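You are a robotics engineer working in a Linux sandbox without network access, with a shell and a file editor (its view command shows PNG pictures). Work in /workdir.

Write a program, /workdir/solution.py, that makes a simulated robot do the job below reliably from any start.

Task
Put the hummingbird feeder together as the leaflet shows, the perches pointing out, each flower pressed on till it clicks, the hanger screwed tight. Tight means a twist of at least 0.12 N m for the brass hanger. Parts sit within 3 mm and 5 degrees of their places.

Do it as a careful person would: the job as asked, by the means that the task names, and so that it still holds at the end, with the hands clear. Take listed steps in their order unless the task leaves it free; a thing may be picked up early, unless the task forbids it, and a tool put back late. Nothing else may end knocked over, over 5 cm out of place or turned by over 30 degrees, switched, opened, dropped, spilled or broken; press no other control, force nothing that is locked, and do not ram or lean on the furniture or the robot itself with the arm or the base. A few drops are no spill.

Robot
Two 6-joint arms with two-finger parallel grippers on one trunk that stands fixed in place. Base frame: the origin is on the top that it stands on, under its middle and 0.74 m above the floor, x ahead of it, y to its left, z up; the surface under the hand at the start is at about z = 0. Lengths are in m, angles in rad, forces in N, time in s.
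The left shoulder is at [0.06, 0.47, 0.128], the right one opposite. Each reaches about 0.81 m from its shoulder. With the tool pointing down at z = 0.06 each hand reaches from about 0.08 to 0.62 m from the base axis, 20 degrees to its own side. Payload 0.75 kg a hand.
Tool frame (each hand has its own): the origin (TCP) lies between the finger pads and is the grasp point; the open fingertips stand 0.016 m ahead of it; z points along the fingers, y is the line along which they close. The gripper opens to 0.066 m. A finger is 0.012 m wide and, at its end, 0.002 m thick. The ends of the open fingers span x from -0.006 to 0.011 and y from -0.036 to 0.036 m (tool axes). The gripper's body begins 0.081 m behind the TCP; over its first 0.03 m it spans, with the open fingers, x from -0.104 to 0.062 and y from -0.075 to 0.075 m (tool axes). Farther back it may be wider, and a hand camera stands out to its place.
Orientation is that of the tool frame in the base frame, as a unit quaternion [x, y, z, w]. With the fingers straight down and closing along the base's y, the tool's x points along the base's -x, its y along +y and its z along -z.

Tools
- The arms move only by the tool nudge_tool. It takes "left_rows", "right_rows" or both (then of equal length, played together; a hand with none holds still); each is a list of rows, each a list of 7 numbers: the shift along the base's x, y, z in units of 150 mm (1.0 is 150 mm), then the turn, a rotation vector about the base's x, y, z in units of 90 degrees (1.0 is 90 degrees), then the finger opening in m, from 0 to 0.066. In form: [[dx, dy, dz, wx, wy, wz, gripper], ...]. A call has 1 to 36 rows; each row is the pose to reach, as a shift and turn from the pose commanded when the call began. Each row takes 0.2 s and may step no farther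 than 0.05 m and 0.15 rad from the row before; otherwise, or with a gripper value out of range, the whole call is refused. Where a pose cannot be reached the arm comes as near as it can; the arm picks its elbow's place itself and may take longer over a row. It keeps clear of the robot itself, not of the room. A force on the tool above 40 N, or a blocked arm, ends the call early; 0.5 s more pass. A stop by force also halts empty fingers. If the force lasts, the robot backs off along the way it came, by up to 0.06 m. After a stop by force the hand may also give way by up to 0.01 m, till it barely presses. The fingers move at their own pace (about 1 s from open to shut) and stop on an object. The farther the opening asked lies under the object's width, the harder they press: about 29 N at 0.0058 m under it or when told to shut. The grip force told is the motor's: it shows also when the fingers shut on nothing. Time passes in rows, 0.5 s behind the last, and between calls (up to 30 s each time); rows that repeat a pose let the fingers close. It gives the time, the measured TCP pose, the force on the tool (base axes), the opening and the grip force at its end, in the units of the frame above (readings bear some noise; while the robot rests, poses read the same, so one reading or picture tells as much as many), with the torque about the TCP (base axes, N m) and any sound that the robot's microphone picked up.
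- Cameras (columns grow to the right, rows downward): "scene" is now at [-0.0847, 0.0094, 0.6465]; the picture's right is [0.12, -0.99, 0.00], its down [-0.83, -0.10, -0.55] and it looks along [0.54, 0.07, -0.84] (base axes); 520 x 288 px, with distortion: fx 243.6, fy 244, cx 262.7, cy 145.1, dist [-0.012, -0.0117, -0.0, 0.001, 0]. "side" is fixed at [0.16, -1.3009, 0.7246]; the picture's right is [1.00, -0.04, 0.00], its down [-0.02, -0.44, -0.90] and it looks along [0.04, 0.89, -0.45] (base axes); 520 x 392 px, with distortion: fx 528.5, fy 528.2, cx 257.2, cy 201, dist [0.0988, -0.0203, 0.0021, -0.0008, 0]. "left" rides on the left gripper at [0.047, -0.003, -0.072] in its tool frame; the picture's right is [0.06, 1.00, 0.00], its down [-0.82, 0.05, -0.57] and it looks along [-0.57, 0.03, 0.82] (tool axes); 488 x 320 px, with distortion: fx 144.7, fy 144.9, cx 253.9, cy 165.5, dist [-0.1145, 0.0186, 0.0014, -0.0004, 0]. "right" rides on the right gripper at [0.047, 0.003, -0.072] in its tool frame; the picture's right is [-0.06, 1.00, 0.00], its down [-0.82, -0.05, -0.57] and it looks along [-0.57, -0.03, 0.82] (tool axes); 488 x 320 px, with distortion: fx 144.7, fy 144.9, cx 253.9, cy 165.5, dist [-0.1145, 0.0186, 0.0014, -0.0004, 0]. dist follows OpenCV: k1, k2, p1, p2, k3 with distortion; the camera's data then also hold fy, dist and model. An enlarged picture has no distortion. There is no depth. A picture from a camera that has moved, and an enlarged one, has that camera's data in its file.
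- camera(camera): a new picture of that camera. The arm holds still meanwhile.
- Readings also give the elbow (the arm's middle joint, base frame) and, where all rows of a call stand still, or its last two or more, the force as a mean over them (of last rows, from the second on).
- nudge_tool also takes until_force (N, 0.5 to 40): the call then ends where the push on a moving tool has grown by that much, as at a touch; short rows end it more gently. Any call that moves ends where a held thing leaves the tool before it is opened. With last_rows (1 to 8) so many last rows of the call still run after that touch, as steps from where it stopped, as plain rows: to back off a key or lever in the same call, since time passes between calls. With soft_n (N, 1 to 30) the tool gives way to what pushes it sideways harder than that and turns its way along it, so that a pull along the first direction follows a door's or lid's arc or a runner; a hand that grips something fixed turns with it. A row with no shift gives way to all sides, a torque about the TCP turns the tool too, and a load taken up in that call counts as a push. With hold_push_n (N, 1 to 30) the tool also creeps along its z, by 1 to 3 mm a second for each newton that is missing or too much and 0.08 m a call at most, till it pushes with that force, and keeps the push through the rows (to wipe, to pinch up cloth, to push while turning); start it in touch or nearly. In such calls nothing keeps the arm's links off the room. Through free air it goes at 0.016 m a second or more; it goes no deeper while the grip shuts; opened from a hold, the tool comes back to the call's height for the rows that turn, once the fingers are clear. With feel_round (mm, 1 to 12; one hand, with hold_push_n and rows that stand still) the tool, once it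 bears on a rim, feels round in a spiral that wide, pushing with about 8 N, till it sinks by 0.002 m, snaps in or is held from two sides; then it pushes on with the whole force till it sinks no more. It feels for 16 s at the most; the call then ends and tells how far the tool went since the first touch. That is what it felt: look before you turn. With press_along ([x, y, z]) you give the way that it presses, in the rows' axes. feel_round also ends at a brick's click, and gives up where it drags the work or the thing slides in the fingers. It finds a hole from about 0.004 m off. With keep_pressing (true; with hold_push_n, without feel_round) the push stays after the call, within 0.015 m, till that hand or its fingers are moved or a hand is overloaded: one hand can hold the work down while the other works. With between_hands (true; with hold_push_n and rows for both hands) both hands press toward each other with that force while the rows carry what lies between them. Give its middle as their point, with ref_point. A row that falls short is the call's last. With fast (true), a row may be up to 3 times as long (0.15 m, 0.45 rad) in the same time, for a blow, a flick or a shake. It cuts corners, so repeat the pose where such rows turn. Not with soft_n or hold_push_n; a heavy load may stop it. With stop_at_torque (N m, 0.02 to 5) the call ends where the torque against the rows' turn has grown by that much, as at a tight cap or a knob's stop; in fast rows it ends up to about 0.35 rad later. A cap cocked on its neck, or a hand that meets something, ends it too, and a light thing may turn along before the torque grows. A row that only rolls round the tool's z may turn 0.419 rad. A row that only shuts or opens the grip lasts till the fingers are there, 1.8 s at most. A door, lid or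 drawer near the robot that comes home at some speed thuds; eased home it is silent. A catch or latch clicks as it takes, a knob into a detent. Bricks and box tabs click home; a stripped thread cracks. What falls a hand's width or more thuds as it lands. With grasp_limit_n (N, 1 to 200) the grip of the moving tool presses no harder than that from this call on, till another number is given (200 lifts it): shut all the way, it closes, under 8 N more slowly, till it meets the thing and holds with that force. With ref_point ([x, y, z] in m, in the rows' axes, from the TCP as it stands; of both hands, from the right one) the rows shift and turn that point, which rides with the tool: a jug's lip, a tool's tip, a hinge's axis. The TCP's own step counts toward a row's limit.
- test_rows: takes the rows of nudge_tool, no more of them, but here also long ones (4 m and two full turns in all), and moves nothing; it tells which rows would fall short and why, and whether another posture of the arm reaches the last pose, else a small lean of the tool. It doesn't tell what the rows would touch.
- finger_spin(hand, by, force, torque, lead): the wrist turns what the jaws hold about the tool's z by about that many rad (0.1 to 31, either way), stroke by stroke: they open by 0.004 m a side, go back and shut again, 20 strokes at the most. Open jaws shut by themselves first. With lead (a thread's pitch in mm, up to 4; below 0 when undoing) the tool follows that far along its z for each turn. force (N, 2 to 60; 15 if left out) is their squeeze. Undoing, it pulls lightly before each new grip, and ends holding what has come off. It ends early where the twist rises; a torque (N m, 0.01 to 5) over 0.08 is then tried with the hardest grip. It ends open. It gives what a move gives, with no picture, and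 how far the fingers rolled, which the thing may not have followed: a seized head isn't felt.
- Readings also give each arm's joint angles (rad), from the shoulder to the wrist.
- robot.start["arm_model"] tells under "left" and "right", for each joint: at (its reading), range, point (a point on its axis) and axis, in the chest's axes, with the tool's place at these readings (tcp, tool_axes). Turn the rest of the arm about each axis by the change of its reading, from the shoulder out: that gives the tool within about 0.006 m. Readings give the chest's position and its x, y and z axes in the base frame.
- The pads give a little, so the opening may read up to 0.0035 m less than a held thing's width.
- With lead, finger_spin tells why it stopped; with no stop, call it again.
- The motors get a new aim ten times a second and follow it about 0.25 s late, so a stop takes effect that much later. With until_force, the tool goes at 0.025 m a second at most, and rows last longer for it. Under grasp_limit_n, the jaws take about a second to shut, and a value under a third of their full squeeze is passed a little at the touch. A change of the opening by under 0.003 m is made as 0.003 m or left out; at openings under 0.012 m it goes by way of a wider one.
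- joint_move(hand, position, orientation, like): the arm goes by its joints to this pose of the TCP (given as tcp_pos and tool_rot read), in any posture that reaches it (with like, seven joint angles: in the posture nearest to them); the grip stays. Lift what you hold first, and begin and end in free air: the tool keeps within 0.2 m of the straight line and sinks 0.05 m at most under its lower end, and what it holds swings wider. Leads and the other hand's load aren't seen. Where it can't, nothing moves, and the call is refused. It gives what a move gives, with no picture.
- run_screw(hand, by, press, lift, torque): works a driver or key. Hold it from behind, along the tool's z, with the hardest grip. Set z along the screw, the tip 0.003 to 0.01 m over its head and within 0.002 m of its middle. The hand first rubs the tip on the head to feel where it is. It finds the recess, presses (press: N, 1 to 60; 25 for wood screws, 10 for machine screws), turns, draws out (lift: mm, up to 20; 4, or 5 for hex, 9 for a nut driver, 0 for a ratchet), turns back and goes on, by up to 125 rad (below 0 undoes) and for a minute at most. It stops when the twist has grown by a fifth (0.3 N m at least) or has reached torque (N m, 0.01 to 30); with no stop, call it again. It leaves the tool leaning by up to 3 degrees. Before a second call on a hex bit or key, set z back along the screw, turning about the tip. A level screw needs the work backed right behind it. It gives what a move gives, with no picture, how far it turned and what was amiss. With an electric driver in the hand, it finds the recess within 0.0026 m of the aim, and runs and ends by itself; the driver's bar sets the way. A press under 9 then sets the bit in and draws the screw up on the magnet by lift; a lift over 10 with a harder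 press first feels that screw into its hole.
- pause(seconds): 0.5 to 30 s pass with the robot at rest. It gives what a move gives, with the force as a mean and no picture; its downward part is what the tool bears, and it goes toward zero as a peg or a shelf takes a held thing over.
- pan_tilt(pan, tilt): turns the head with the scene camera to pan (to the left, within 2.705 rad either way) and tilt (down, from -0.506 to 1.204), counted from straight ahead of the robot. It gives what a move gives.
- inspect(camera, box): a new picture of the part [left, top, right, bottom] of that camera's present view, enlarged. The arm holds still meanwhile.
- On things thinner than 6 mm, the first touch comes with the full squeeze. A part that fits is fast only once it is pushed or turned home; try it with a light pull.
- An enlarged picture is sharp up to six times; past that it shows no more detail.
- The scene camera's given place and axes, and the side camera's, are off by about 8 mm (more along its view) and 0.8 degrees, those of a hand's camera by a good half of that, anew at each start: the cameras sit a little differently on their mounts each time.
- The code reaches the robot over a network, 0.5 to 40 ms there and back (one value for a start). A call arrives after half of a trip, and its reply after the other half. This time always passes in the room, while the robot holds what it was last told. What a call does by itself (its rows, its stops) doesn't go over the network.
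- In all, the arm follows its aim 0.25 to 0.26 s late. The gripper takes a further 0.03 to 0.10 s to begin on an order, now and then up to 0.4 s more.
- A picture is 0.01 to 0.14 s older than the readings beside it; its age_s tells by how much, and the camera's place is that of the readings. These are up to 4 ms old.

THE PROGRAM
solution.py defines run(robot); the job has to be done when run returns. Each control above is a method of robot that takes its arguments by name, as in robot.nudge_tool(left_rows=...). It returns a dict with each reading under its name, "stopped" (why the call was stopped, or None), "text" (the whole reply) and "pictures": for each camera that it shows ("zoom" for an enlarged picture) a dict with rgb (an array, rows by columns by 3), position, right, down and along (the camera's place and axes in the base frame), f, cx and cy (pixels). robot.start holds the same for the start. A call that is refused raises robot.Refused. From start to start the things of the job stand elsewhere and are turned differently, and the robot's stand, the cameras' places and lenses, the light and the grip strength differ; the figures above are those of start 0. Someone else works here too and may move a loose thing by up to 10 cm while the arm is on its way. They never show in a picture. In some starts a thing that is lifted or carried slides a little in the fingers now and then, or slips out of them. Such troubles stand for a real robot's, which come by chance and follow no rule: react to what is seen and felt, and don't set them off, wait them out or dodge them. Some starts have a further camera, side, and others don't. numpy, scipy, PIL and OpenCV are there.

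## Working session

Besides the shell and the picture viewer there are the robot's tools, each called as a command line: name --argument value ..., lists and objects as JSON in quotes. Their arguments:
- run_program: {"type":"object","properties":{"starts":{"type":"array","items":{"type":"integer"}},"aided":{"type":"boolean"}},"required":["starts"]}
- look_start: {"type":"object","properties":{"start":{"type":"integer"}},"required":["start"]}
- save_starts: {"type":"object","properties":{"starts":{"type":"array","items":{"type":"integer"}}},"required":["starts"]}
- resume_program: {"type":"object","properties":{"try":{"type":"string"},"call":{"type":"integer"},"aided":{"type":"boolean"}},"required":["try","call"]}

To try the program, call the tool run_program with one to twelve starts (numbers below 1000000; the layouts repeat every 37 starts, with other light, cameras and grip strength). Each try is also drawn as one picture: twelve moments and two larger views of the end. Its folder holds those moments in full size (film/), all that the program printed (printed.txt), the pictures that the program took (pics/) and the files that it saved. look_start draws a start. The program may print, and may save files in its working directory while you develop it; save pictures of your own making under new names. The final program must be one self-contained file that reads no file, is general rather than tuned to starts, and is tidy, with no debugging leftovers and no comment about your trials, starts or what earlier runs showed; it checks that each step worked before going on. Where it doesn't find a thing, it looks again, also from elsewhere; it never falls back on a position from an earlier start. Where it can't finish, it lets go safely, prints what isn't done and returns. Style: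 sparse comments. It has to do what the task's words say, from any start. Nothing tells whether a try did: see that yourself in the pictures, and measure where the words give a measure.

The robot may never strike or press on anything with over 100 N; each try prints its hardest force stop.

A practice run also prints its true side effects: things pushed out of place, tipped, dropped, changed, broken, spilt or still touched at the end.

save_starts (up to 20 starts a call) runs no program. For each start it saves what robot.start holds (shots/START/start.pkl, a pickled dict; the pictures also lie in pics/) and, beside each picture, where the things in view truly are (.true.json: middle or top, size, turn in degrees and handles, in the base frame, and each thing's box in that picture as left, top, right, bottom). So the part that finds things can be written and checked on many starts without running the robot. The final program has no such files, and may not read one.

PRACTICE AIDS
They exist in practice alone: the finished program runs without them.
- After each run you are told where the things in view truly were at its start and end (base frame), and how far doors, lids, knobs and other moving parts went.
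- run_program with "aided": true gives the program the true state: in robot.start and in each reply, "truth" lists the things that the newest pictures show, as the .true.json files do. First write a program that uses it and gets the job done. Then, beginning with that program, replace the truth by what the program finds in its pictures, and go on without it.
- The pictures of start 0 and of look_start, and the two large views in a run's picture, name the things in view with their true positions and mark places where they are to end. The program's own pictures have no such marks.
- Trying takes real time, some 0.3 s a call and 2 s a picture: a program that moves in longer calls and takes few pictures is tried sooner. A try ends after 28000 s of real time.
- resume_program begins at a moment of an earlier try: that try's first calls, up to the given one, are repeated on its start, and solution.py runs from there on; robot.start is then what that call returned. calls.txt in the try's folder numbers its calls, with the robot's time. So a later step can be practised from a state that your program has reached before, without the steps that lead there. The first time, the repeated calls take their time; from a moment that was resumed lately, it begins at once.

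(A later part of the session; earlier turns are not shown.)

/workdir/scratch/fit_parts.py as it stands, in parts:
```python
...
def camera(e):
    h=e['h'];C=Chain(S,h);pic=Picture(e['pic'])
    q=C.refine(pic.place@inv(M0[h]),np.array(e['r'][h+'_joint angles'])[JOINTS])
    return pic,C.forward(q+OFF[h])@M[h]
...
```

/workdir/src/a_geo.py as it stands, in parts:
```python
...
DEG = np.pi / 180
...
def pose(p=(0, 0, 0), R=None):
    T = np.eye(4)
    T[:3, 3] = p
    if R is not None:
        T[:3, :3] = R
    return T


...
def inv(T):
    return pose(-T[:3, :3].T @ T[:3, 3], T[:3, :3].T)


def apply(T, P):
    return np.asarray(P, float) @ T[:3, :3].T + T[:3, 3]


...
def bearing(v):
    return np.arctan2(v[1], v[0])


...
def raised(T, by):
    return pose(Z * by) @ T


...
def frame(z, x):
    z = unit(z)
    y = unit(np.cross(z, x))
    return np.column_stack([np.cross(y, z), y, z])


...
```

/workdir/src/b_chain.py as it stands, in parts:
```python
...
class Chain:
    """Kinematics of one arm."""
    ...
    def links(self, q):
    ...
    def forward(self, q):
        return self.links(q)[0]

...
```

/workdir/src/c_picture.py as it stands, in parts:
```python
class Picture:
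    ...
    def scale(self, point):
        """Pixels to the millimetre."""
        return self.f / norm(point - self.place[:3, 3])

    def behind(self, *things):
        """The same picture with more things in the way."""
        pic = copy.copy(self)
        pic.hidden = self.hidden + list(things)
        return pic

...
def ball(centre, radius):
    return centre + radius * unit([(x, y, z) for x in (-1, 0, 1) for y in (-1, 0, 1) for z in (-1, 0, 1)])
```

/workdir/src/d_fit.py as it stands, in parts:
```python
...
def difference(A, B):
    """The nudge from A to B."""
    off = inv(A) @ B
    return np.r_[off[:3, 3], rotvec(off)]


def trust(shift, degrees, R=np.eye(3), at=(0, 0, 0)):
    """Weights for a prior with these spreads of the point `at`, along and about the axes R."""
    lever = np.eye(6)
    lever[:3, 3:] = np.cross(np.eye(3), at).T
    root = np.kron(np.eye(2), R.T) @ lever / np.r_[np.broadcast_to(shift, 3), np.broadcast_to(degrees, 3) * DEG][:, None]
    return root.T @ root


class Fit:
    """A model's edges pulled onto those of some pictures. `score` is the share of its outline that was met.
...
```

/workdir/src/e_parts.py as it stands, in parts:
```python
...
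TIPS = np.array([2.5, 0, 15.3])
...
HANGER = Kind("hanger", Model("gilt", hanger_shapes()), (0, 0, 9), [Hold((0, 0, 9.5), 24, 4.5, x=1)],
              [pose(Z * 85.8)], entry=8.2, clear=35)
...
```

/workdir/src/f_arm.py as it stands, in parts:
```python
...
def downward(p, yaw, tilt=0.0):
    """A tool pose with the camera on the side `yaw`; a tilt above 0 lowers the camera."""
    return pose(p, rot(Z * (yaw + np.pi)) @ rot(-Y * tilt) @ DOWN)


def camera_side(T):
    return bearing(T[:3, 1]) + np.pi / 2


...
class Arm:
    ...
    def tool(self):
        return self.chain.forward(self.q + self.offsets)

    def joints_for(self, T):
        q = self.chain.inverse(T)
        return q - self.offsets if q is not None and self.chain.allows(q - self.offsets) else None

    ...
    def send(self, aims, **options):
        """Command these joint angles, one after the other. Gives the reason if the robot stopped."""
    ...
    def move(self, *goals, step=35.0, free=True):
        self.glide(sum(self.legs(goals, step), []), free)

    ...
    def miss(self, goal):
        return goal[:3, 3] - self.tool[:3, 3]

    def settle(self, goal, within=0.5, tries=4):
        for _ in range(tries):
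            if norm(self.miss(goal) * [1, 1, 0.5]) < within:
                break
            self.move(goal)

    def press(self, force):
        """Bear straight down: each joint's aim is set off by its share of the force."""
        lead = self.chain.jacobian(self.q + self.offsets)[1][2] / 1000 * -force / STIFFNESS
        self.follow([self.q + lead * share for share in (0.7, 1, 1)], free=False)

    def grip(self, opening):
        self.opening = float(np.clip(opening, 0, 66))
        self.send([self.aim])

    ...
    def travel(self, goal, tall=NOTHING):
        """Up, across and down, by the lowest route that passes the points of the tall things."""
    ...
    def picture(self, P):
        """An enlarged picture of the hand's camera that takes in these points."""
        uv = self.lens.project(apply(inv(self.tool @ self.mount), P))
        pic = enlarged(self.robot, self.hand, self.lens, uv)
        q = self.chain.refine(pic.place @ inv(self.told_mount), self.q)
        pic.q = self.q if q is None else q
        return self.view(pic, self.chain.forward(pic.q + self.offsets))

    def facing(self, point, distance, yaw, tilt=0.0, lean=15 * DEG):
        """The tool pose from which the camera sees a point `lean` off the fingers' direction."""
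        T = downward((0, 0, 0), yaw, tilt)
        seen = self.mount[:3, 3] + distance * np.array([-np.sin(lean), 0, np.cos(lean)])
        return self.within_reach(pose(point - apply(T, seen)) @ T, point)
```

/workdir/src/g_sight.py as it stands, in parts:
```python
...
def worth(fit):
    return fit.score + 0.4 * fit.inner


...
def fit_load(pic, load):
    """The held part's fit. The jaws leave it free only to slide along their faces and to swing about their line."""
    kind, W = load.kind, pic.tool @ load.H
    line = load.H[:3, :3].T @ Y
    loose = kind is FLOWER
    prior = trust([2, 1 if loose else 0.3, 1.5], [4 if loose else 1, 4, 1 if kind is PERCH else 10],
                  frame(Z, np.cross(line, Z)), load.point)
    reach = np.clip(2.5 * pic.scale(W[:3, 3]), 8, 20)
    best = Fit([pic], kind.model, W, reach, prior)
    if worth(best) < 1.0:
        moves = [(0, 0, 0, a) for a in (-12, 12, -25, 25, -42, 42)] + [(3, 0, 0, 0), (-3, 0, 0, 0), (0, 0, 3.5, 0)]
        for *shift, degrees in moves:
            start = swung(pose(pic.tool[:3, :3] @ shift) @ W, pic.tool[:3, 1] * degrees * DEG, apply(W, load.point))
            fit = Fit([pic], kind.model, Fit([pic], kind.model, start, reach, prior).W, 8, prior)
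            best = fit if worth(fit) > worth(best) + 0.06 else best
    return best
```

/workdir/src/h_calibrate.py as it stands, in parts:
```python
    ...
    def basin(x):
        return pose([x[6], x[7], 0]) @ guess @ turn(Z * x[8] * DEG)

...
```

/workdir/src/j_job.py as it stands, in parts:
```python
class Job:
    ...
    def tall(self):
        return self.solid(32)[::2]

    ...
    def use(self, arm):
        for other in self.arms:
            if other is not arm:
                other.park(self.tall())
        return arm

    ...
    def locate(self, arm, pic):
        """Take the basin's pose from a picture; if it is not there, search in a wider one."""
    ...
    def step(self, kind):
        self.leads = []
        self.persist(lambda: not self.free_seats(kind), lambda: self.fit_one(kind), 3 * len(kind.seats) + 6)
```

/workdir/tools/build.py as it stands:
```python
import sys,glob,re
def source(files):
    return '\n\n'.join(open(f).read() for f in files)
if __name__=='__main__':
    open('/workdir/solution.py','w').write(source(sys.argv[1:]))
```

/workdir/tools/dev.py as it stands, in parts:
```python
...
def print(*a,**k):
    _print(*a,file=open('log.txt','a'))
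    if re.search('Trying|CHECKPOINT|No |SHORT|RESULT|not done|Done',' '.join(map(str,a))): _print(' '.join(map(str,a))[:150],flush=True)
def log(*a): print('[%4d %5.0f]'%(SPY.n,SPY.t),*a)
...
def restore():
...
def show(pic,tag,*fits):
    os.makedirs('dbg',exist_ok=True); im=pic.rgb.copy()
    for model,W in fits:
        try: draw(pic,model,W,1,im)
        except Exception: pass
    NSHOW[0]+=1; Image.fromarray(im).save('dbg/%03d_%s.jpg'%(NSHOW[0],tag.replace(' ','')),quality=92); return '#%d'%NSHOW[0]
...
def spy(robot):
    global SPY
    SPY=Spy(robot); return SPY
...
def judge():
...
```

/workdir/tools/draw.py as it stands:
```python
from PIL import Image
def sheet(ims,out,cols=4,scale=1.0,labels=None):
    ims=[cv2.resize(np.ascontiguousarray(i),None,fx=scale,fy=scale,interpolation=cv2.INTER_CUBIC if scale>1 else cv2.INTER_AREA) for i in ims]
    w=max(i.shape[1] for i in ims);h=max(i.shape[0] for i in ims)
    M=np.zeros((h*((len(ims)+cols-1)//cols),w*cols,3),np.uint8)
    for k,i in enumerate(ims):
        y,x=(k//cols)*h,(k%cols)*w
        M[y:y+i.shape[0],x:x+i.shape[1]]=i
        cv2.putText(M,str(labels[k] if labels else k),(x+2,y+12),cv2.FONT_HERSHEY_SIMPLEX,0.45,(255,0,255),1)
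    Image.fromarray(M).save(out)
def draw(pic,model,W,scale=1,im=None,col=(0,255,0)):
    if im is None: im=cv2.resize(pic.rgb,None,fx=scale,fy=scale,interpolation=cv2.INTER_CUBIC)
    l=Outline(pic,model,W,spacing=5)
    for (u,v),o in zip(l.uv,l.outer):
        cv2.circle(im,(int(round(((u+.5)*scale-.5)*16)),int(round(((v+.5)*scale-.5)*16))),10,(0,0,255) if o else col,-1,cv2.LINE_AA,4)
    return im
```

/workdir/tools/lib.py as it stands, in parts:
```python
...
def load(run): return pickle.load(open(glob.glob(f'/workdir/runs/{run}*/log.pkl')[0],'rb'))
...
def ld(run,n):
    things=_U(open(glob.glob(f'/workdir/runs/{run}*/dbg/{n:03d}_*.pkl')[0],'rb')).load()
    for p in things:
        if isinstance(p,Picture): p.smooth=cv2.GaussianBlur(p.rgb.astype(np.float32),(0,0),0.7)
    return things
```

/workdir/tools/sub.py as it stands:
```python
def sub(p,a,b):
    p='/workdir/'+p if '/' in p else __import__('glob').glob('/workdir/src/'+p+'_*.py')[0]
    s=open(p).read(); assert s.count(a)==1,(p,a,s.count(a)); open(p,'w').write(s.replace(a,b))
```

```bash
cd /workdir && cat tools/dev.py tools/b.sh tools/dbg.py tools/sub.py; cat scratch/exp.py; ls runs | tail -30
```

```text
import pickle, time, os, glob, io, sys, traceback
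np.set_printoptions(precision=1,suppress=True,linewidth=200)
exec(open('/workdir/tools/draw.py').read())
class Spy:
    def __init__(s,robot): s.r=robot; s.start=robot.start; s.Refused=robot.Refused; s.n=0; s.t=robot.start['t']; s.last=robot.start; s.truth={}; s.tests=0
    def __getattr__(s,k):
        f=getattr(s.r,k)
        def call(**kw):
            r=f(**kw); s.n+=1
            if 't' in r: s.t=r['t']; s.last=r
            if 'truth' in r and k in('inspect','camera'): s.truth=r['truth']
            if k=='test_rows': s.tests+=1; return r
            for line in r['text'].split('\n'):
                if line.strip() and 'stops so far' not in line and k not in('inspect','camera') and not re.match(r'(left|right)_(tcp|tool|contact|torque|finger|joint|elbow|mean)|t:|chest|head|picture|zoom|scene|truth|(left|right) joints allow',line): log('   >>',k,line[:400])
            return r
        return call
_print=print
def print(*a,**k):
    _print(*a,file=open('log.txt','a'))
    if re.search('Trying|CHECKPOINT|No |SHORT|RESULT|not done|Done',' '.join(map(str,a))): _print(' '.join(map(str,a))[:150],flush=True)
def log(*a): print('[%4d %5.0f]'%(SPY.n,SPY.t),*a)
class _P(pickle.Pickler):
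    def persistent_id(s,o):
        if isinstance(o,Spy): return 'robot'
        if isinstance(o,Kind): return [k for k,v in globals().items() if v is o][0]
        if isinstance(o,type) and o.__name__ in globals() and globals()[o.__name__] is o and o.__module__==Spy.__module__: return o.__name__
class _U(pickle.Unpickler):
    def persistent_load(s,k): return SPY if k=='robot' else globals()[k]
def dump(name,*things):
    os.makedirs('dbg',exist_ok=True); _P(open('dbg/'+name+'.pkl','wb')).dump(things)
def checkpoint(state,name):
    os.makedirs('/workdir/scratch/ck',exist_ok=True)
    r=SPY.pause(seconds=0.5)
    _P(open('/workdir/scratch/ck/%.1f_%s.pkl'%(SPY.t,'_'.join(map(str,r['left_tcp_pos']))),'wb')).dump((state,name,SPY.n))
    log('CHECKPOINT',name,'call',SPY.n,'t',SPY.t)
def restore():
    if SPY.start['t']==0: return None,None
    key=np.r_[SPY.t/100,SPY.start['left_tcp_pos']]
    def far(f):
        v=np.array(list(map(float,os.path.basename(f)[:-4].split('_')))); v[0]/=100
        return np.linalg.norm(v-key)
    f=min(glob.glob('/workdir/scratch/ck/*.pkl'),key=far); print('restore',f,far(f))
    state,name,SPY.n=_U(open(f,'rb')).load()
    for arm in state.arms: q=arm.q; arm.note(SPY.start); arm.aim+=arm.q-q
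    return state,name
NSHOW=[0]
def show(pic,tag,*fits):
    os.makedirs('dbg',exist_ok=True); im=pic.rgb.copy()
    for model,W in fits:
        try: draw(pic,model,W,1,im)
        except Exception: pass
    NSHOW[0]+=1; Image.fromarray(im).save('dbg/%03d_%s.jpg'%(NSHOW[0],tag.replace(' ','')),quality=92); return '#%d'%NSHOW[0]
def keep(tag,*things):
    things=list(things)
    for k,p in enumerate(things):
        if isinstance(p,Picture): p=things[k]=copy.copy(p); p.smooth=None; p.tints={}
    dump('%03d_%s'%(NSHOW[0],tag.replace(' ','')),*things)
def fmt(W): return '%s tilt %.0f@%.0f yaw %.0f'%(W[:3,3],angle(W[:3,2],Z)/DEG,bearing(W[:,2])/DEG,bearing(W[:,0])/DEG)
def rel(A,B): return difference(A,B)/np.r_[1,1,1,DEG,DEG,DEG]
def ffmt(f): return 'score %.2f/%.2f share %.2f'%(f.score,f.inner,f.share)
def after(owner,name):
    def deco(g):
        f=getattr(owner,name) if owner else globals()[name]
        def h(*a,**k):
            t=time.process_time(); r=f(*a,**k); g(r,*a,**k)
            if time.process_time()-t>4 and not owner: log('   slow',name,'%.1f'%(time.process_time()-t))
            return r
        setattr(owner,name,h) if owner else globals().__setitem__(name,h)
    return deco
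def spy(robot):
    global SPY
    SPY=Spy(robot); return SPY
def truth_near(p,name):
    T=[t for t in (SPY.truth.get('things',[]) if isinstance(SPY.truth,dict) else SPY.truth) if name in t['name']]
    return min(T,key=lambda t:norm(np.array(t['centre'])*1000-p)) if T else None
@after(None,'identify')
def _(f,pics,kind,guessed):
    t=f and truth_near(apply(f.W,kind.mark),kind.name.split()[-1])
    log('identify',kind.name,*[show(pic,'id_'+kind.name,*([(kind.model,f.W)] if f else [])) for pic in pics],*((ffmt(f),fmt(f.W)) if f else ('NONE',)),*(('TRUE',np.array(t['centre'])*1000,t['foot_top_z'],t['tilt']) if t else ())); keep('id',*pics,kind,GUESS[0],t)
GUESS=[None]
@after(None,'guesses')
def _(g,pic,kind,at,floors):
    GUESS[0]=(at,floors)
    if not g: log('no guess',kind.name,at[:2],show(pic,'no_'+kind.name)); keep('no',pic,kind,at,floors)
@after(Arm,'send')
def _(r,arm,aims,**k):
    if r: log('   SHORT',r[:20],'wanted',np.array(aims[-1])*100,'q',arm.q*100,'slack',round(min(arm.chain.slack(q) for q in aims)))
@after(None,'follow_part')
def _(f,pic,kind,W):
    log('  follow',kind.name,show(pic,'fo_'+kind.name,(kind.model,f.W)),ffmt(f),rel(W,f.W)); keep('fo',pic,kind,W)
@after(None,'fit_load')
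def _(f,pic,load):
    d=twist(load.H,inv(pic.tool)@f.W)
    log('  held',show(pic,'held_'+load.kind.name,(f.model,f.W)),ffmt(f),'hold moved',apply(inv(pic.tool)@f.W,load.point)-apply(load.H,load.point),d[3:]/DEG); keep('held',pic,load)
@after(Job,'fit_feeder')
def _(f,job,pic,at=None):
    log('  feeder',show(pic,'feeder',(f.model,f.W)),ffmt(f),fmt(f.W) if job.basin is None or at is not None else rel(job.basin,f.W)); keep('feeder',pic,job.basin,job.placed,at)
@after(None,'sight_basin')
def _(f,pic,basin,sure): show(pic,'cal',(f.model,f.W)); f.score<0.75 and log('  cal view',NSHOW,ffmt(f))
@after(None,'solve_offsets')
def _(r,arm,sights,guess): arm.dev=r[1]
@after(None,'calibrate')
def _(B,arm,guess): log('calibrated',arm.hand,arm.offsets/DEG,fmt(B),'misfits',arm.dev,'mount',rel(arm.told_mount,arm.mount))
@after(Job,'survey')
def _(r,job):
    os.makedirs('dbg',exist_ok=True); NSHOW[0]+=1; Image.fromarray(job.top.smooth[::-1,::-1].astype(np.uint8)).save('dbg/%03d_top.jpg'%NSHOW[0],quality=92); keep('top',*job.pics,job.seen); log('survey #%d'%NSHOW[0])
@after(Job,'choose')
def _(r,job,arm,kind,fit,aims):
    g=r[0]; T=g.tool(fit.W); log('  grasp',arm.hand,getattr(r[1],'__name__','lay'),'width',g.hold.width,'pitch %.0f tilt %.0f side %.0f skew'%(angle(g.H[:3,2],-Z)/DEG,angle(T[:3,2],-Z)/DEG,camera_side(T)/DEG),rotvec(g.skew)/DEG,'tests',SPY.tests)
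@after(Job,'pick')
def _(r,job,arm,grasp,W): log('  picked gap',arm.gap,'force',arm.reply[arm.hand+'_finger_force'])
@after(Job,'vantage')
def _(V,job,arm,T): log('  vantage',(V[:3,3]-T[:3,3]),'tilt %.0f side %.0f'%(angle(T[:3,2],-Z)/DEG,camera_side(T)/DEG),'at',T[:3,3])
@after(Job,'touch_down')
def _(W,job,arm,T): log('  set down',fmt(W))
@after(None,'basin_site')
def _(W,arms,top,seen): log('site',fmt(seen),'->',W is not None and fmt(W))
TRACK=[None]
@after(Arm,'follow')
def _(r,arm,path,free=True):
    if TRACK[0] is not None: TRACK[1].append('%s%s'%('' if free else '!',-arm.miss(TRACK[0]))+('' if free else 'F%.0f'%arm.force[2]))
def tracked(name,pos):
    f=getattr(Job,name)
    def h(job,*a):
        TRACK[:]=[a[pos],[]]
        try: r=f(job,*a); return r
        finally: log('  '+name,' '.join(TRACK[1])); TRACK[:]=[None]
    setattr(Job,name,h)
tracked('lower',1); tracked('seat',1)
@after(Job,'press_flower')
def _(r,job,arm,goal): log('  pressed',r)
@after(Arm,'press')
def _(r,arm,force): TRACK[0] is None and log('   press',force,arm.tool[:3,3],arm.force)
def side_shot(P,r,tag,cam='side'):
    if cam in SPY.start['pictures']:
        lens=Picture(SPY.start['pictures'][cam]); pic=enlarged(SPY,cam,lens,lens.pixels(ball(np.array(P),r))); return show(pic,tag)
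LIMIT=[7]
_recover=Job.recover
def recover(job):
    if job.troubles>LIMIT[0]: raise SystemExit('too many troubles')
    _recover(job)
Job.recover=recover
@after(Job,'confirm')
def _(r,job,kind):
    log('  confirm',kind.name,r,'real %.0f'%(time.time()-T0)); job.troubles+=not r
    if job.troubles>LIMIT[0]: raise SystemExit('too many troubles')
T0=time.time()
def judge():
    r=SPY.camera(camera='scene'); T=r.get('truth')
    if not T: return
    T=T['things'] if isinstance(T,dict) else T
    b=[t for t in T if 'nectar' in t['name']][0]
    for t in T:
        d=(np.array(t['centre'])-b['centre'])*1000
        if norm(flat(d))<130: log('TRUTH',t['name'],'r %.1f at %.1f z %.0f'%(norm(flat(d)),wrap(bearing(d)-(b['yaw']+45)*DEG,np.pi/2)/DEG,t['centre'][2]*1000),t['foot_top_z'],'yaw',wrap(t['yaw']-b['yaw']-45,90),'tilt',t['tilt'])
cd /workdir && python3 tools/build.py src/[a-y]_*.py tools/dev.py "$@" && python3 -m py_compile solution.py && date
import sys,glob
from PIL import Image, ImageDraw
run=sys.argv[1]; a,b=(int(v) for v in sys.argv[2].split('-')); cols=int(sys.argv[3]) if len(sys.argv)>3 else 4; scale=float(sys.argv[4]) if len(sys.argv)>4 else 0.8
fs=[f for f in sorted(glob.glob(f'/workdir/runs/{run}*/dbg/*.jpg')) if a<=int(f.split('/')[-1][:3])<=b and (len(sys.argv)<6 or sys.argv[5] in f)]
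w,h=int(490*scale),int(322*scale)
M=Image.new('RGB',(w*cols,h*((len(fs)+cols-1)//cols))); d=ImageDraw.Draw(M)
for k,f in enumerate(fs):
    i=Image.open(f); s=min(w/i.width,h/i.height); M.paste(i.resize((int(i.width*s),int(i.height*s)),Image.LANCZOS),((k%cols)*w,(k//cols)*h)); d.text(((k%cols)*w+2,(k//cols)*h+2),f.split('/')[-1][:-4],fill=(255,0,255))
M.save('/workdir/scratch/a.png'); print(len(fs))
def sub(p,a,b):
    p='/workdir/'+p if '/' in p else __import__('glob').glob('/workdir/src/'+p+'_*.py')[0]
    s=open(p).read(); assert s.count(a)==1,(p,a,s.count(a)); open(p,'w').write(s.replace(a,b))
def watch(job,tag):
    arm=job.arms[1]
    pic=arm.picture(ball(apply(job.basin,[0,0,95]),40)); return show(pic,tag)
def post(job):
    arm=job.arms[1]; at=apply(job.basin,[0,0,90]); arm.opening=66
    arm.travel(arm.facing(at,250,bearing(arm.shoulder-at)+np.pi/2*0,30*DEG,35*DEG),job.tall())
_lower=Job.lower
def lower(job,arm,T,offsets):
    kind=arm.load.kind
    if kind is not HANGER: return _lower(job,arm,T,offsets)
    post(job)
    arm.move(raised(T,kind.entry+3.5),step=12); arm.settle(raised(T,kind.entry+3.5),0.4,6)
    log('hover',-arm.miss(T),watch(job,'hover'))
    for z in (8,6,4,2):
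        arm.move(raised(T,z),free=False,step=2); log('  z',z,-arm.miss(T),arm.force)
    log(watch(job,'down'))
    return True
Job.lower=lower
def tru():
    T_=SPY.camera(camera='right')['truth']; T_=T_['things'] if isinstance(T_,dict) else T_
    return [(t['name'][:6],t['foot_top_z'][0],t['yaw'],t['tilt']) for t in T_ if 'nectar' in t['name'] or 'hanger' in t['name']]
def screw(job,arm,goal,T):
    h=arm.hand
    def roll(to,**o):
        aim=arm.aim.copy(); aim[5]=to
        r=arm.send([aim,aim,aim],**o)
        log('roll %.2f q %.3f'%(to,arm.q[5]),-arm.miss(T),arm.force,'tq',np.array(arm.reply[h+'_torque'])*100,'gap %.1f'%arm.gap,r,tru())
    nut=apply(arm.tool@arm.load.H,[0,0,0]); log('nut',nut)
    arm.move(raised(arm.tool,-1),free=False)
    roll(arm.q[5]); roll(2.9)
    for stroke in range(4):
        for to in np.linspace(2.9,-2.9,5)[1:]: roll(to)
        log(watch(job,'stroke'))
        arm.send([arm.q]); arm.grip(38)
        q=arm.q.copy(); q[5]=2.9; arm.follow([q])
        G=arm.tool; G[:3,3]=T[:3,3]+Z*max(0,3-1.3*stroke); arm.settle(G,0.6)
        arm.grip(0)
    arm.grip(38); checkpoint(job,'down')
    G=arm.tool; G[:3,3]=T[:3,3]+Z*14; arm.move(G); arm.settle(G,0.6)
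    arm.grip(7); log(watch(job,'wrench'),arm.gap)
    arm.move(raised(G,-4),free=False); arm.press(10)
    for to in np.linspace(2.9,-0.1,16)[1:]: roll(to)
    log(watch(job,'wrench'))
    raise SystemExit
Job.screw=screw
def run(robot):
    robot=spy(robot); job,name=restore(); job.troubles=0
    job.step(HANGER)
022_start5
022_start6
022_start7
022_start8
022_start9
023_start0
023_start1
023_start2
023_start3
024_start0
024_start1
024_start2
024_start3
025_start1
025_start10
025_start11
025_start15
025_start17
025_start18
025_start3
025_start9
026_start1
026_start17
026_start2
026_start4
027_start1
028_start1
029_start1
030_start1
031_start1
```

```bash
cd /workdir && cut -c1-220 runs/031_start1/log.txt | tail -90
```

```text
restore /workdir/scratch/ck/850.1_0.2674_0.5503_0.2055.pkl 0.00014142135623729392
[ 720   850]   feeder #1 score 0.96/0.86 share 1.00 [227.3  87.5 -10.7] tilt 1@-32 yaw -33
[ 720   850] survey #2
[ 724   856] identify hanger #3 #4 score 0.94/0.56 share 1.00 [281.3 348.6  25.8] tilt 100@176 yaw -94 TRUE [241. 349.  18.] [0.0, 0.037] 99
[ 726   859]   grasp left standing width 24 pitch 60 tilt 43 side -1 skew [0. 0. 0.] tests 1
[ 730   866]   follow hanger #5 score 0.90/0.79 share 1.00 [ 0.5  0.1  0.2 -0.4 -1.  -1.3]
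[ 735   872]   picked gap 23.5 force 27.2
[ 736   872]   held #6 score 0.73/0.70 share 0.82 hold moved [-5.1 -3.   0.8] [-77.3  41.1 -16.6]
[ 752   894]   set down [386.7 392.3  27.5] tilt 99@146 yaw 126
[ 757   904] identify hanger #7 #8 score 0.92/0.51 share 1.00 [380.1 408.1  24.9] tilt 99@151 yaw -119 TRUE [344. 425.  18.] [0.0, 0.037] 99
[ 757   904]   grasp left standing width 24 pitch 60 tilt 42 side -32 skew [0. 0. 0.] tests 7
[ 760   913]   follow hanger #9 score 0.93/0.85 share 1.00 [-0.6  0.1  1.   0.5  0.7 -1.3]
[ 766   919]   picked gap 23.5 force 27.1
[ 767   919]   held #10 score 0.96/0.25 share 0.91 hold moved [-1.1 -0.2  2.1] [ 0.3 -2.4 -0.1]
[ 775   933]   set down [381.3 396.7   9.9] tilt 1@-68 yaw 14
[ 779   941] identify hanger #11 #12 score 0.90/0.61 share 1.00 [381.5 397.6   8.5] tilt 1@7 yaw 15 TRUE [379. 396.  49.] [0.01, 0.088] 0
[ 779   941]   grasp left goal_for width 24 pitch 0 tilt 1 side 172 skew [0. 0. 0.] tests 7
[ 781   944]   follow hanger #13 score 0.89/0.68 share 1.00 [ 0.5 -0.   0.3  0.1 -1.1  0.7]
[ 786   950]   picked gap 23.8 force 26.2
[ 786   950]   vantage [24.4 -5.3 35. ] tilt 1 side 168 at [231.5  89.6 106.9]
[ 788   953]   held #14 score 0.93/0.64 share 0.92 hold moved [ 0.9 -0.4 -1.4] [1.  1.3 0.2]
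[ 789   953]   feeder #15 score 0.88/0.86 share 0.65 [-0.  -0.1 -0.2  0.5 -0.  -0. ]
[ 799   964] hover [-0.1 -1.1 12.6] #16
[ 800   965]   z 8 [-0.1  0.4  8.5] [ 0.2 -1.1  0.4]
[ 801   966]   z 6 [0.  0.3 6.5] [-4.3  7.1 -1.9]
[ 802   967]   z 4 [-0.2  0.4  4.7] [ 1.1 -0.4 -0.2]
[ 803   968]   z 2 [-0.2  0.8  4.3] [ 1.1 -2.6  9.2]
[ 804   968] #17
[ 804   968] nut [229.6  89.8  90.6]
[ 807   969] roll 0.97 q 0.968 [-0.3  0.8  4.3] [ 2.4 -2.3  7.6] tq [9. 7. 8.] gap 23.8 None [('nectar', 0.0, 102.0, 0), ('brass ', 0.089, 8.0, 0)]
[ 809   973] roll 2.90 q 2.908 [-4.8  4.1  2.1] [-2.2  6.6  1.4] tq [ -7.  13. -36.] gap 23.8 None [('nectar', 0.0, 137.0, 0), ('brass ', 0.089, 47.0, 0)]
[ 811   976] roll 1.45 q 1.467 [-0.8  0.5  1.1] [ 2.9 -5.2  2.6] tq [ -6. -19.   6.] gap 23.8 None [('nectar', 0.0, 136.0, 0), ('brass ', 0.089, -30.0, 0)]
[ 813   980] roll 0.00 q -0.012 [-5.3  1.   0.6] [-1.9  2.6 -1.3] tq [-12. -17.   3.] gap 23.5 None [('nectar', 0.0, 136.0, 0), ('brass ', 0.089, -113.0, 0)]
[ 815   983] roll -1.45 q -1.452 [-6.8  2.6  2.5] [-5.   5.9  1.4] tq [-30. -11.   8.] gap 23.8 None [('nectar', 0.0, 134.0, 2), ('brass ', 0.09, 164.0, 2)]
[ 817   986] roll -2.90 q -2.876 [0.6 3.4 2.8] [0.1 2.7 1.3] tq [-18.  10.   9.] gap 23.8 None [('nectar', 0.0, 126.0, 2), ('brass ', 0.09, 81.0, 2)]
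[ 818   986] #18
[ 828   999] roll 1.45 q 1.438 [-2.9  2.7  1.3] [-3.9  8.3  2. ] tq [-42. -22.   8.] gap 24.4 None [('nectar', 0.0, 128.0, 0), ('brass ', 0.088, -3.0, 0)]
[ 830  1002] roll 0.00 q -0.004 [0.6 6.8 0.6] [-2.8  9.2  3.3] tq [-11.   4.   7.] gap 23.8 None [('nectar', 0.0, 127.0, 0), ('brass ', 0.088, -89.0, 0)]
[ 832  1005] roll -1.45 q -1.429 [ 4.8  2.7 -0.7] [ 3.5 -2.6  3.7] tq [-14. -14.   8.] gap 24.4 None [('nectar', 0.0, 128.0, 1), ('brass ', 0.088, -169.0, 1)]
[ 834  1008] roll -2.90 q -2.887 [ 2.5 -0.2 -3. ] [ 5.6 -7.6  2.8] tq [-3. 15.  9.] gap 24.1 None [('nectar', 0.0, 128.0, 0), ('brass ', 0.088, 105.0, 0)]
[ 835  1008] #19
[ 845  1022] roll 1.45 q 1.441 [-1.8  1.3  1.5] [-2.7  6.7  1.8] tq [-47. -21.   6.] gap 24.4 None [('nectar', 0.0, 128.0, 0), ('brass ', 0.087, 30.0, 0)]
[ 847  1025] roll 0.00 q 0.002 [-0.3  3.7  0.7] [-2.3  6.5  1.1] tq [-9. 11. 12.] gap 23.8 None [('nectar', 0.0, 128.0, 0), ('brass ', 0.087, -57.0, 0)]
[ 849  1028] roll -1.45 q -1.423 [ 2.3 -0.1  0.5] [ 2.7 -3.1  2.9] tq [-31. -24.   8.] gap 24.4 None [('nectar', 0.0, 128.0, 1), ('brass ', 0.088, -137.0, 1)]
[ 851  1031] roll -2.90 q -2.882 [ 0.5 -0.  -2.2] [ 3.3 -4.6  2.7] tq [1. 9. 5.] gap 24.4 None [('nectar', 0.0, 128.0, 0), ('brass ', 0.087, 136.0, 0)]
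[ 852  1031] #20
[ 861  1044] roll 1.45 q 1.434 [0.3 0.6 0.5] [-3.3  3.9  1.9] tq [-54. -38.   2.] gap 24.6 None [('nectar', 0.0, 127.0, 1), ('brass ', 0.088, 55.0, 1)]
[ 863  1047] roll 0.00 q -0.013 [ 0.6  4.1 -1.5] [-2.   6.4  2.7] tq [-13.  16.  11.] gap 24.1 None [('nectar', 0.0, 127.0, 0), ('brass ', 0.086, -31.0, 0)]
[ 865  1050] roll -1.45 q -1.434 [ 3.7  0.4 -1.5] [ 1.5 -4.   4.7] tq [-31. -39.   7.] gap 24.4 None [('nectar', 0.0, 127.0, 2), ('brass ', 0.088, -109.0, 2)]
[ 867  1053] roll -2.90 q -2.894 [ 5.4  1.6 -5. ] [ 3.1 -5.4  1.3] tq [0. 7. 7.] gap 24.4 None [('nectar', 0.0, 125.0, 0), ('brass ', 0.086, 165.0, 0)]
[ 868  1053] #21
[ 878  1065] CHECKPOINT down call 878 t 1065.2
[ 883  1069] #22 8.4
[ 885  1071]    press 10 [234.4  92.5 119.5] [ 2.9 -2.8 16.9]
[ 887  1072] roll 2.70 q 2.710 [ 2.7  3.9 14.2] [ 1.3  1.9 16.7] tq [-62. -91.  12.] gap 8.1 None [('nectar', 0.0, 125.0, 0), ('brass ', 0.086, 140.0, 0)]
[ 889  1073] roll 2.50 q 2.506 [ 3.6  3.9 14.8] [-0.9  6.3 14.5] tq [ -89. -108.    6.] gap 8.4 None [('nectar', 0.0, 125.0, 1), ('brass ', 0.086, 124.0, 1)]
[ 891  1075] roll 2.30 q 2.298 [ 3.4  4.7 13.7] [ 1.5  2.4 14.3] tq [-19. -29.  -9.] gap 7.6 None [('nectar', 0.0, 125.0, 0), ('brass ', 0.086, 88.0, 0)]
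[ 893  1077] roll 2.10 q 2.097 [ 3.7  4.9 13.8] [ 0.8  2.5 15.1] tq [-37. -42.   5.] gap 8.7 None [('nectar', 0.0, 125.0, 0), ('brass ', 0.086, 73.0, 0)]
[ 895  1078] roll 1.90 q 1.898 [ 4.1  4.7 13.6] [ 1.9  2.1 15.1] tq [-29. -48.   8.] gap 8.7 None [('nectar', 0.0, 125.0, 0), ('brass ', 0.086, 54.0, 0)]
[ 897  1080] roll 1.70 q 1.703 [ 4.4  4.5 13.5] [ 1.9  3.  14.7] tq [-41. -47.   8.] gap 9.0 None [('nectar', 0.0, 125.0, 0), ('brass ', 0.085, 38.0, 0)]
[ 899  1081] roll 1.50 q 1.492 [ 5.1  4.3 13.4] [ 0.9  4.7 14.8] tq [-50. -49.  14.] gap 9.5 None [('nectar', 0.0, 125.0, 0), ('brass ', 0.085, 23.0, 0)]
[ 901  1082] roll 1.30 q 1.295 [ 5.6  4.3 13.3] [ 1.7  3.1 14.7] tq [-73. -44.  15.] gap 10.1 None [('nectar', 0.0, 125.0, 0), ('brass ', 0.085, 11.0, 0)]
[ 903  1084] roll 1.10 q 1.098 [ 5.5  3.7 13. ] [ 1.5  1.5 13. ] tq [-84. -40.  20.] gap 10.1 None [('nectar', 0.0, 125.0, 0), ('brass ', 0.085, -2.0, 0)]
[ 905  1085] roll 0.90 q 0.899 [ 6.2  3.4 12.9] [ 4.4 -2.7 14.9] tq [-64. -17.  21.] gap 10.1 None [('nectar', 0.0, 125.0, 0), ('brass ', 0.085, -13.0, 0)]
[ 907  1086] roll 0.70 q 0.703 [ 6.5  2.6 12.9] [ 4.5 -2.2 12.2] tq [-57.  14.  22.] gap 9.2 None [('nectar', 0.0, 125.0, 0), ('brass ', 0.085, -23.0, 0)]
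[ 909  1088] roll 0.50 q 0.498 [ 7.   2.  12.8] [ 4.8 -2.4 14.2] tq [-38.  19.  22.] gap 9.2 None [('nectar', 0.0, 125.0, 0), ('brass ', 0.085, -24.0, 0)]
[ 910  1089]    >> nudge_tool stopped in row 4 (left hand): the held thing left the tool; the commanded pose is now the measured one
[ 910  1089]    SHORT stopped in row 4 (le wanted [118.5  36.5 151.2  -5.2 148.1  30. ] q [116.1  36.7 144.5  -4.7 152.8  29.6] slack 113
[ 911  1089] roll 0.30 q 0.296 [ 6.2  1.5 12.6] [-0.1  0.3  2.1] tq [-19.  -2.  -1.] gap 7.3 stopped in row 4 (left hand): the held thing left the tool; the commanded pose is now the measured one [('nectar', 0.0, 125.0, 
[ 913  1090] roll 0.10 q 0.104 [ 4.9  0.4 13.5] [-1.1 -0.1  2.8] tq [-53.  28.   8.] gap 5.9 None [('nectar', 0.0, 125.0, 1), ('brass ', 0.086, -24.0, 1)]
[ 915  1092] roll -0.10 q -0.093 [ 6.2  2.1 13.6] [-0.6  2.9 -2. ] tq [-26. -27.  15.] gap 5.0 None [('nectar', 0.0, 113.0, 1), ('brass ', 0.086, -35.0, 1)]
[ 916  1092] #23
```

```bash
cd /workdir && python3 tools/dbg.py 031_start1 0-999 4 0.7 && ls runs/031_start1/dbg | head -60
```

```text
23
001_feeder.jpg
001_feeder.pkl
002_top.jpg
002_top.pkl
003_id_hanger.jpg
004_id.pkl
004_id_hanger.jpg
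005_fo.pkl
005_fo_hanger.jpg
006_held.pkl
006_held_hanger.jpg
007_id_hanger.jpg
008_id.pkl
008_id_hanger.jpg
009_fo.pkl
009_fo_hanger.jpg
010_held.pkl
010_held_hanger.jpg
011_id_hanger.jpg
012_id.pkl
012_id_hanger.jpg
013_fo.pkl
013_fo_hanger.jpg
014_held.pkl
014_held_hanger.jpg
015_feeder.jpg
015_feeder.pkl
016_hover.jpg
017_down.jpg
018_stroke.jpg
019_stroke.jpg
020_stroke.jpg
021_stroke.jpg
022_wrench.jpg
023_wrench.jpg
```

View /workdir/scratch/a.png

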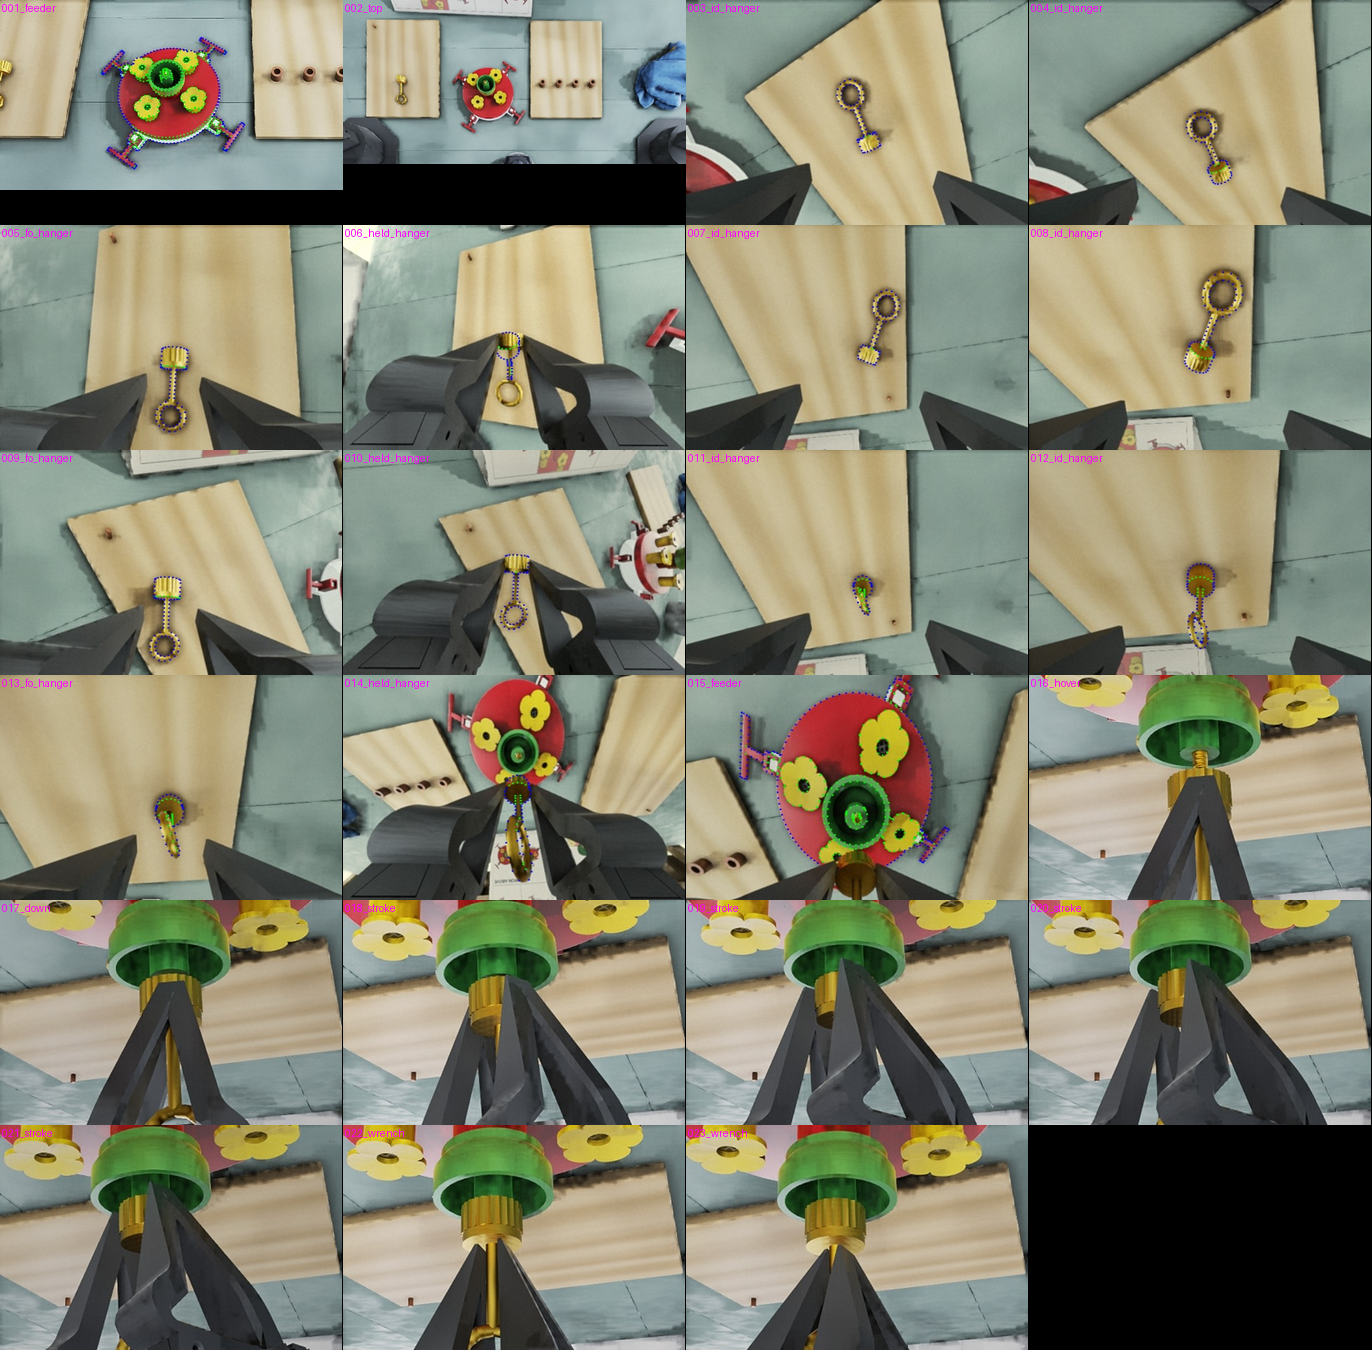

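```bash
cd /workdir && cat tools/lib.py | head -40; cat > scratch/t.py <<'E'
exec(open('/workdir/tools/lib.py').read())
import pickle
for k in (0,1):
  st=pickle.load(open(f'/workdir/shots/{k}/start.pkl','rb'))
  for h in('left','right'):
    c=Chain(st,h); T,P,A=c.links(c.home)
    p=apply(inv(T),P[5]); a=T[:3,:3].T@A[5]
    print(h,p,a*1000, p-a*p[2]/a[2], c.low, c.high)
E
python3 scratch/t.py; ls runs/031_start1; cat runs/031_start1/printed.txt | tail
```

```text
import glob,pickle,sys
for _f in sorted(glob.glob('/workdir/src/[a-y]_*.py')):
    exec(compile(open(_f).read(),_f,'exec'))
np.set_printoptions(precision=2,suppress=True,linewidth=200)
exec(open('/workdir/tools/draw.py').read())
def load(run): return pickle.load(open(glob.glob(f'/workdir/runs/{run}*/log.pkl')[0],'rb'))
def load_ck(pattern):
    class U(pickle.Unpickler):
        def persistent_load(s,k): return None if k=='robot' else globals()[k]
    return U(open(glob.glob('/workdir/scratch/ck/'+pattern+'*')[0],'rb')).load()[0]
class _U(pickle.Unpickler):
    def persistent_load(s,k): return None if k=='robot' else globals()[k]
def ld(run,n):
    things=_U(open(glob.glob(f'/workdir/runs/{run}*/dbg/{n:03d}_*.pkl')[0],'rb')).load()
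    for p in things:
        if isinstance(p,Picture): p.smooth=cv2.GaussianBlur(p.rgb.astype(np.float32),(0,0),0.7)
    return things
left [ -0.06  -0.08 -95.03] [   -0.8      0.01 -1000.  ] [ 0.02 -0.08  0.  ] [-3.05 -1.82  0.03 -3.05 -1.83 -3.05] [3.05 1.22 3.11 3.05 2.2  3.05]
right [ -0.03   0.04 -95.02] [   0.8    0.  1000. ] [0.04 0.04 0.  ] [-3.05 -1.82  0.03 -3.05 -1.83 -3.05] [3.05 1.22 3.11 3.05 2.2  3.05]
left [ -0.03  -0.   -95.03] [   -0.8     0.  -1000. ] [ 0.04 -0.    0.  ] [-3.05 -1.82  0.03 -3.05 -1.83 -3.05] [3.05 1.22 3.11 3.05 2.2  3.05]
right [  0.     0.07 -94.92] [   0.8    0.  1000. ] [0.08 0.07 0.  ] [-3.05 -1.82  0.03 -3.05 -1.83 -3.05] [3.05 1.22 3.11 3.05 2.2  3.05]
calls.txt
dbg
film
film.png
log.txt
pics
printed.txt
solution.py
[ 878  1065] CHECKPOINT down call 878 t 1065.2
[ 910  1089]    SHORT stopped in row 4 (le wanted [118.5  36.5 151.2  -5.2 148.1  30. ] q [116.1  36.7 144.5  -4.7 152.8  29.6] slack 113
```

```bash
cd /workdir && cat tools/draw.py; cat > scratch/t.py <<'E'
exec(open('/workdir/tools/lib.py').read())
ims=[]
for n in (6,10):
    pic,load=ld('031_start1',n)
    kind=load.kind
    print(load.H)
    H0=load.H
    ims.append(draw(pic,kind.model,pic.tool@H0,1,pic.rgb.copy()))
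    line = load.H[:3, :3].T @ Y
    prior = trust([2, 0.3, 1.5], [1, 4, 10], frame(Z, np.cross(line, Z)), load.point)
    W=pic.tool@H0
    f=Fit([pic],kind.model,W,np.clip(2.5 * pic.scale(W[:3, 3]), 8, 20),prior); print(f.score,f.inner,f.share,difference(W,f.W))
    ims.append(draw(pic,kind.model,f.W,1,pic.rgb.copy()))
sheet(ims,2)
E
python3 scratch/t.py
```

```text
from PIL import Image
def sheet(ims,out,cols=4,scale=1.0,labels=None):
    ims=[cv2.resize(np.ascontiguousarray(i),None,fx=scale,fy=scale,interpolation=cv2.INTER_CUBIC if scale>1 else cv2.INTER_AREA) for i in ims]
    w=max(i.shape[1] for i in ims);h=max(i.shape[0] for i in ims)
    M=np.zeros((h*((len(ims)+cols-1)//cols),w*cols,3),np.uint8)
    for k,i in enumerate(ims):
        y,x=(k//cols)*h,(k%cols)*w
        M[y:y+i.shape[0],x:x+i.shape[1]]=i
        cv2.putText(M,str(labels[k] if labels else k),(x+2,y+12),cv2.FONT_HERSHEY_SIMPLEX,0.45,(255,0,255),1)
    Image.fromarray(M).save(out)
def draw(pic,model,W,scale=1,im=None,col=(0,255,0)):
    if im is None: im=cv2.resize(pic.rgb,None,fx=scale,fy=scale,interpolation=cv2.INTER_CUBIC)
    l=Outline(pic,model,W,spacing=5)
    for (u,v),o in zip(l.uv,l.outer):
        cv2.circle(im,(int(round(((u+.5)*scale-.5)*16)),int(round(((v+.5)*scale-.5)*16))),10,(0,0,255) if o else col,-1,cv2.LINE_AA,4)
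    return im
[[ 0.13  0.48 -0.87  8.57]
 [ 0.96 -0.26 -0.    0.  ]
 [-0.23 -0.84 -0.5  14.62]
 [ 0.    0.    0.    1.  ]]
0.9321641670488707 0.002589774800222475 0.8902439024390244 [-0.65 -3.45  0.54 -0.05  0.02  0.01]
[[-0.13  0.48 -0.87 10.1 ]
 [ 0.96  0.27  0.    0.  ]
 [ 0.23 -0.83 -0.5  14.89]
 [ 0.    0.    0.    1.  ]]
0.9615411390513012 0.25 0.9135802469135802 [ 0.49 -2.79 -0.09 -0.04 -0.01 -0.  ]Traceback (most recent call last):
    format = EXTENSION[ext]
             ~~~~~~~~~^^^^^
KeyError: ''

The above exception was the direct cause of the following exception:

Traceback (most recent call last):
  File "/workdir/scratch/t.py", line 14, in <module>
    sheet(ims,2)
    ~~~~~^^^^^^^
  File "<string>", line 10, in sheet
ValueError: unknown file extension: 
```

```bash
cd /workdir && python3 - <<'E'
exec(open('tools/sub.py').read())
sub('g',"best = fit if worth(fit) > worth(best) + 0.06 else best","best = fit if worth(fit) > worth(best) + 0.06 and fit.score > best.score - 0.05 else best")
sub('g',"    if worth(best) < 1.0:\n        moves","    if worth(best) < 1.0 and best.score < 0.92:\n        moves")
E
cat > scratch/exp.py <<'E'
def watch(job,tag):
    arm=job.arms[1]
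    pic=arm.picture(ball(apply(job.basin,[0,0,120]),60)); return show(pic,tag)
def post(job):
    arm=job.arms[1]; at=apply(job.basin,[0,0,90]); arm.opening=66
    arm.travel(arm.facing(at,250,bearing(arm.shoulder-at)+np.pi/2*0,30*DEG,35*DEG),job.tall())
_lower=Job.lower
def lower(job,arm,T,offsets):
    kind=arm.load.kind
    post(job)
    arm.move(raised(T,kind.entry+3.5),step=12); arm.settle(raised(T,kind.entry+3.5),0.4,6)
    for z in (8,6,4,2):
        arm.move(raised(T,z),free=False,step=2); log('  z',z,-arm.miss(T),arm.force)
    return True
Job.lower=lower
def tru():
    T_=SPY.camera(camera='right')['truth']; T_=T_['things'] if isinstance(T_,dict) else T_
    return [(t['name'][:6],t['foot_top_z'][0],t['yaw'],t['tilt']) for t in T_ if 'nectar' in t['name'] or 'hanger' in t['name']]
def screw(job,arm,goal,T):
    h=arm.hand
    sense=-np.sign(arm.chain.links(arm.q)[2][5,2])
    def roll(to,**o):
        aim=arm.aim.copy(); aim[5]=to*sense
        r=arm.send([aim],**o)
        log('roll %.2f q %.3f'%(to,arm.q[5]*sense),-arm.miss(G),arm.force,'tq',np.array(arm.reply[h+'_torque'])*100,'gap %.1f'%arm.gap,r and r[:60],tru())
        return r
    def over(height,q6):
        top=apply(job.basin,Z*height)
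        q=arm.joints_for(downward(top,camera_side(T))@pose(-Z*TIPS[2])); q[5]=q6*sense
        return arm.chain.forward(q+arm.offsets)
    G=T
    log('ring',(arm.load.H[:3,0]), tru())
    arm.load=None
    arm.send([arm.q]); arm.grip(38)
    arm.move(over(111,arm.q[5]*sense),step=6,free=False)
    for stroke in range(6):
        arm.move(over(111,-2.8))
        job.locate(arm,arm.picture(ball(apply(job.basin,30*Z),95)).behind((HANGER.bounds,job.basin@goal)))
        G=over(109,-2.8); arm.settle(G,0.6)
        arm.grip(0); log(watch(job,'shut'),arm.gap,-arm.miss(G),tru())
        arm.move(raised(G,-5),step=3,free=False); arm.move(raised(G,-10),step=3,free=False)
        arm.press(14)
        done=False
        for to in np.linspace(-2.8,2.8,5 if stroke<3 else 15)[1:]:
            if roll(to,stop_at_torque=0.2): done=True; break
        log(watch(job,'stroke'))
        if done: break
        arm.send([arm.q]); arm.move(raised(arm.tool,5),free=False); arm.grip(38)
    for torque in (0.25,0.3,0.4):
        arm.press(20)
        for _ in range(4):
            if roll(min(2.9,arm.q[5]*sense+0.25),stop_at_torque=torque): break
    log(watch(job,'end'))
    arm.send([arm.q]); arm.grip(40); arm.move(raised(arm.tool,90)); job.placed.append((HANGER,goal))
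Job.screw=screw
def run(robot):
    robot=spy(robot); job,name=restore(); job.troubles=0
    job.step(HANGER)
    job.use(None); judge()
E
sh tools/b.sh scratch/exp.py
```

```text
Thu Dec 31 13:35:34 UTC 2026
```

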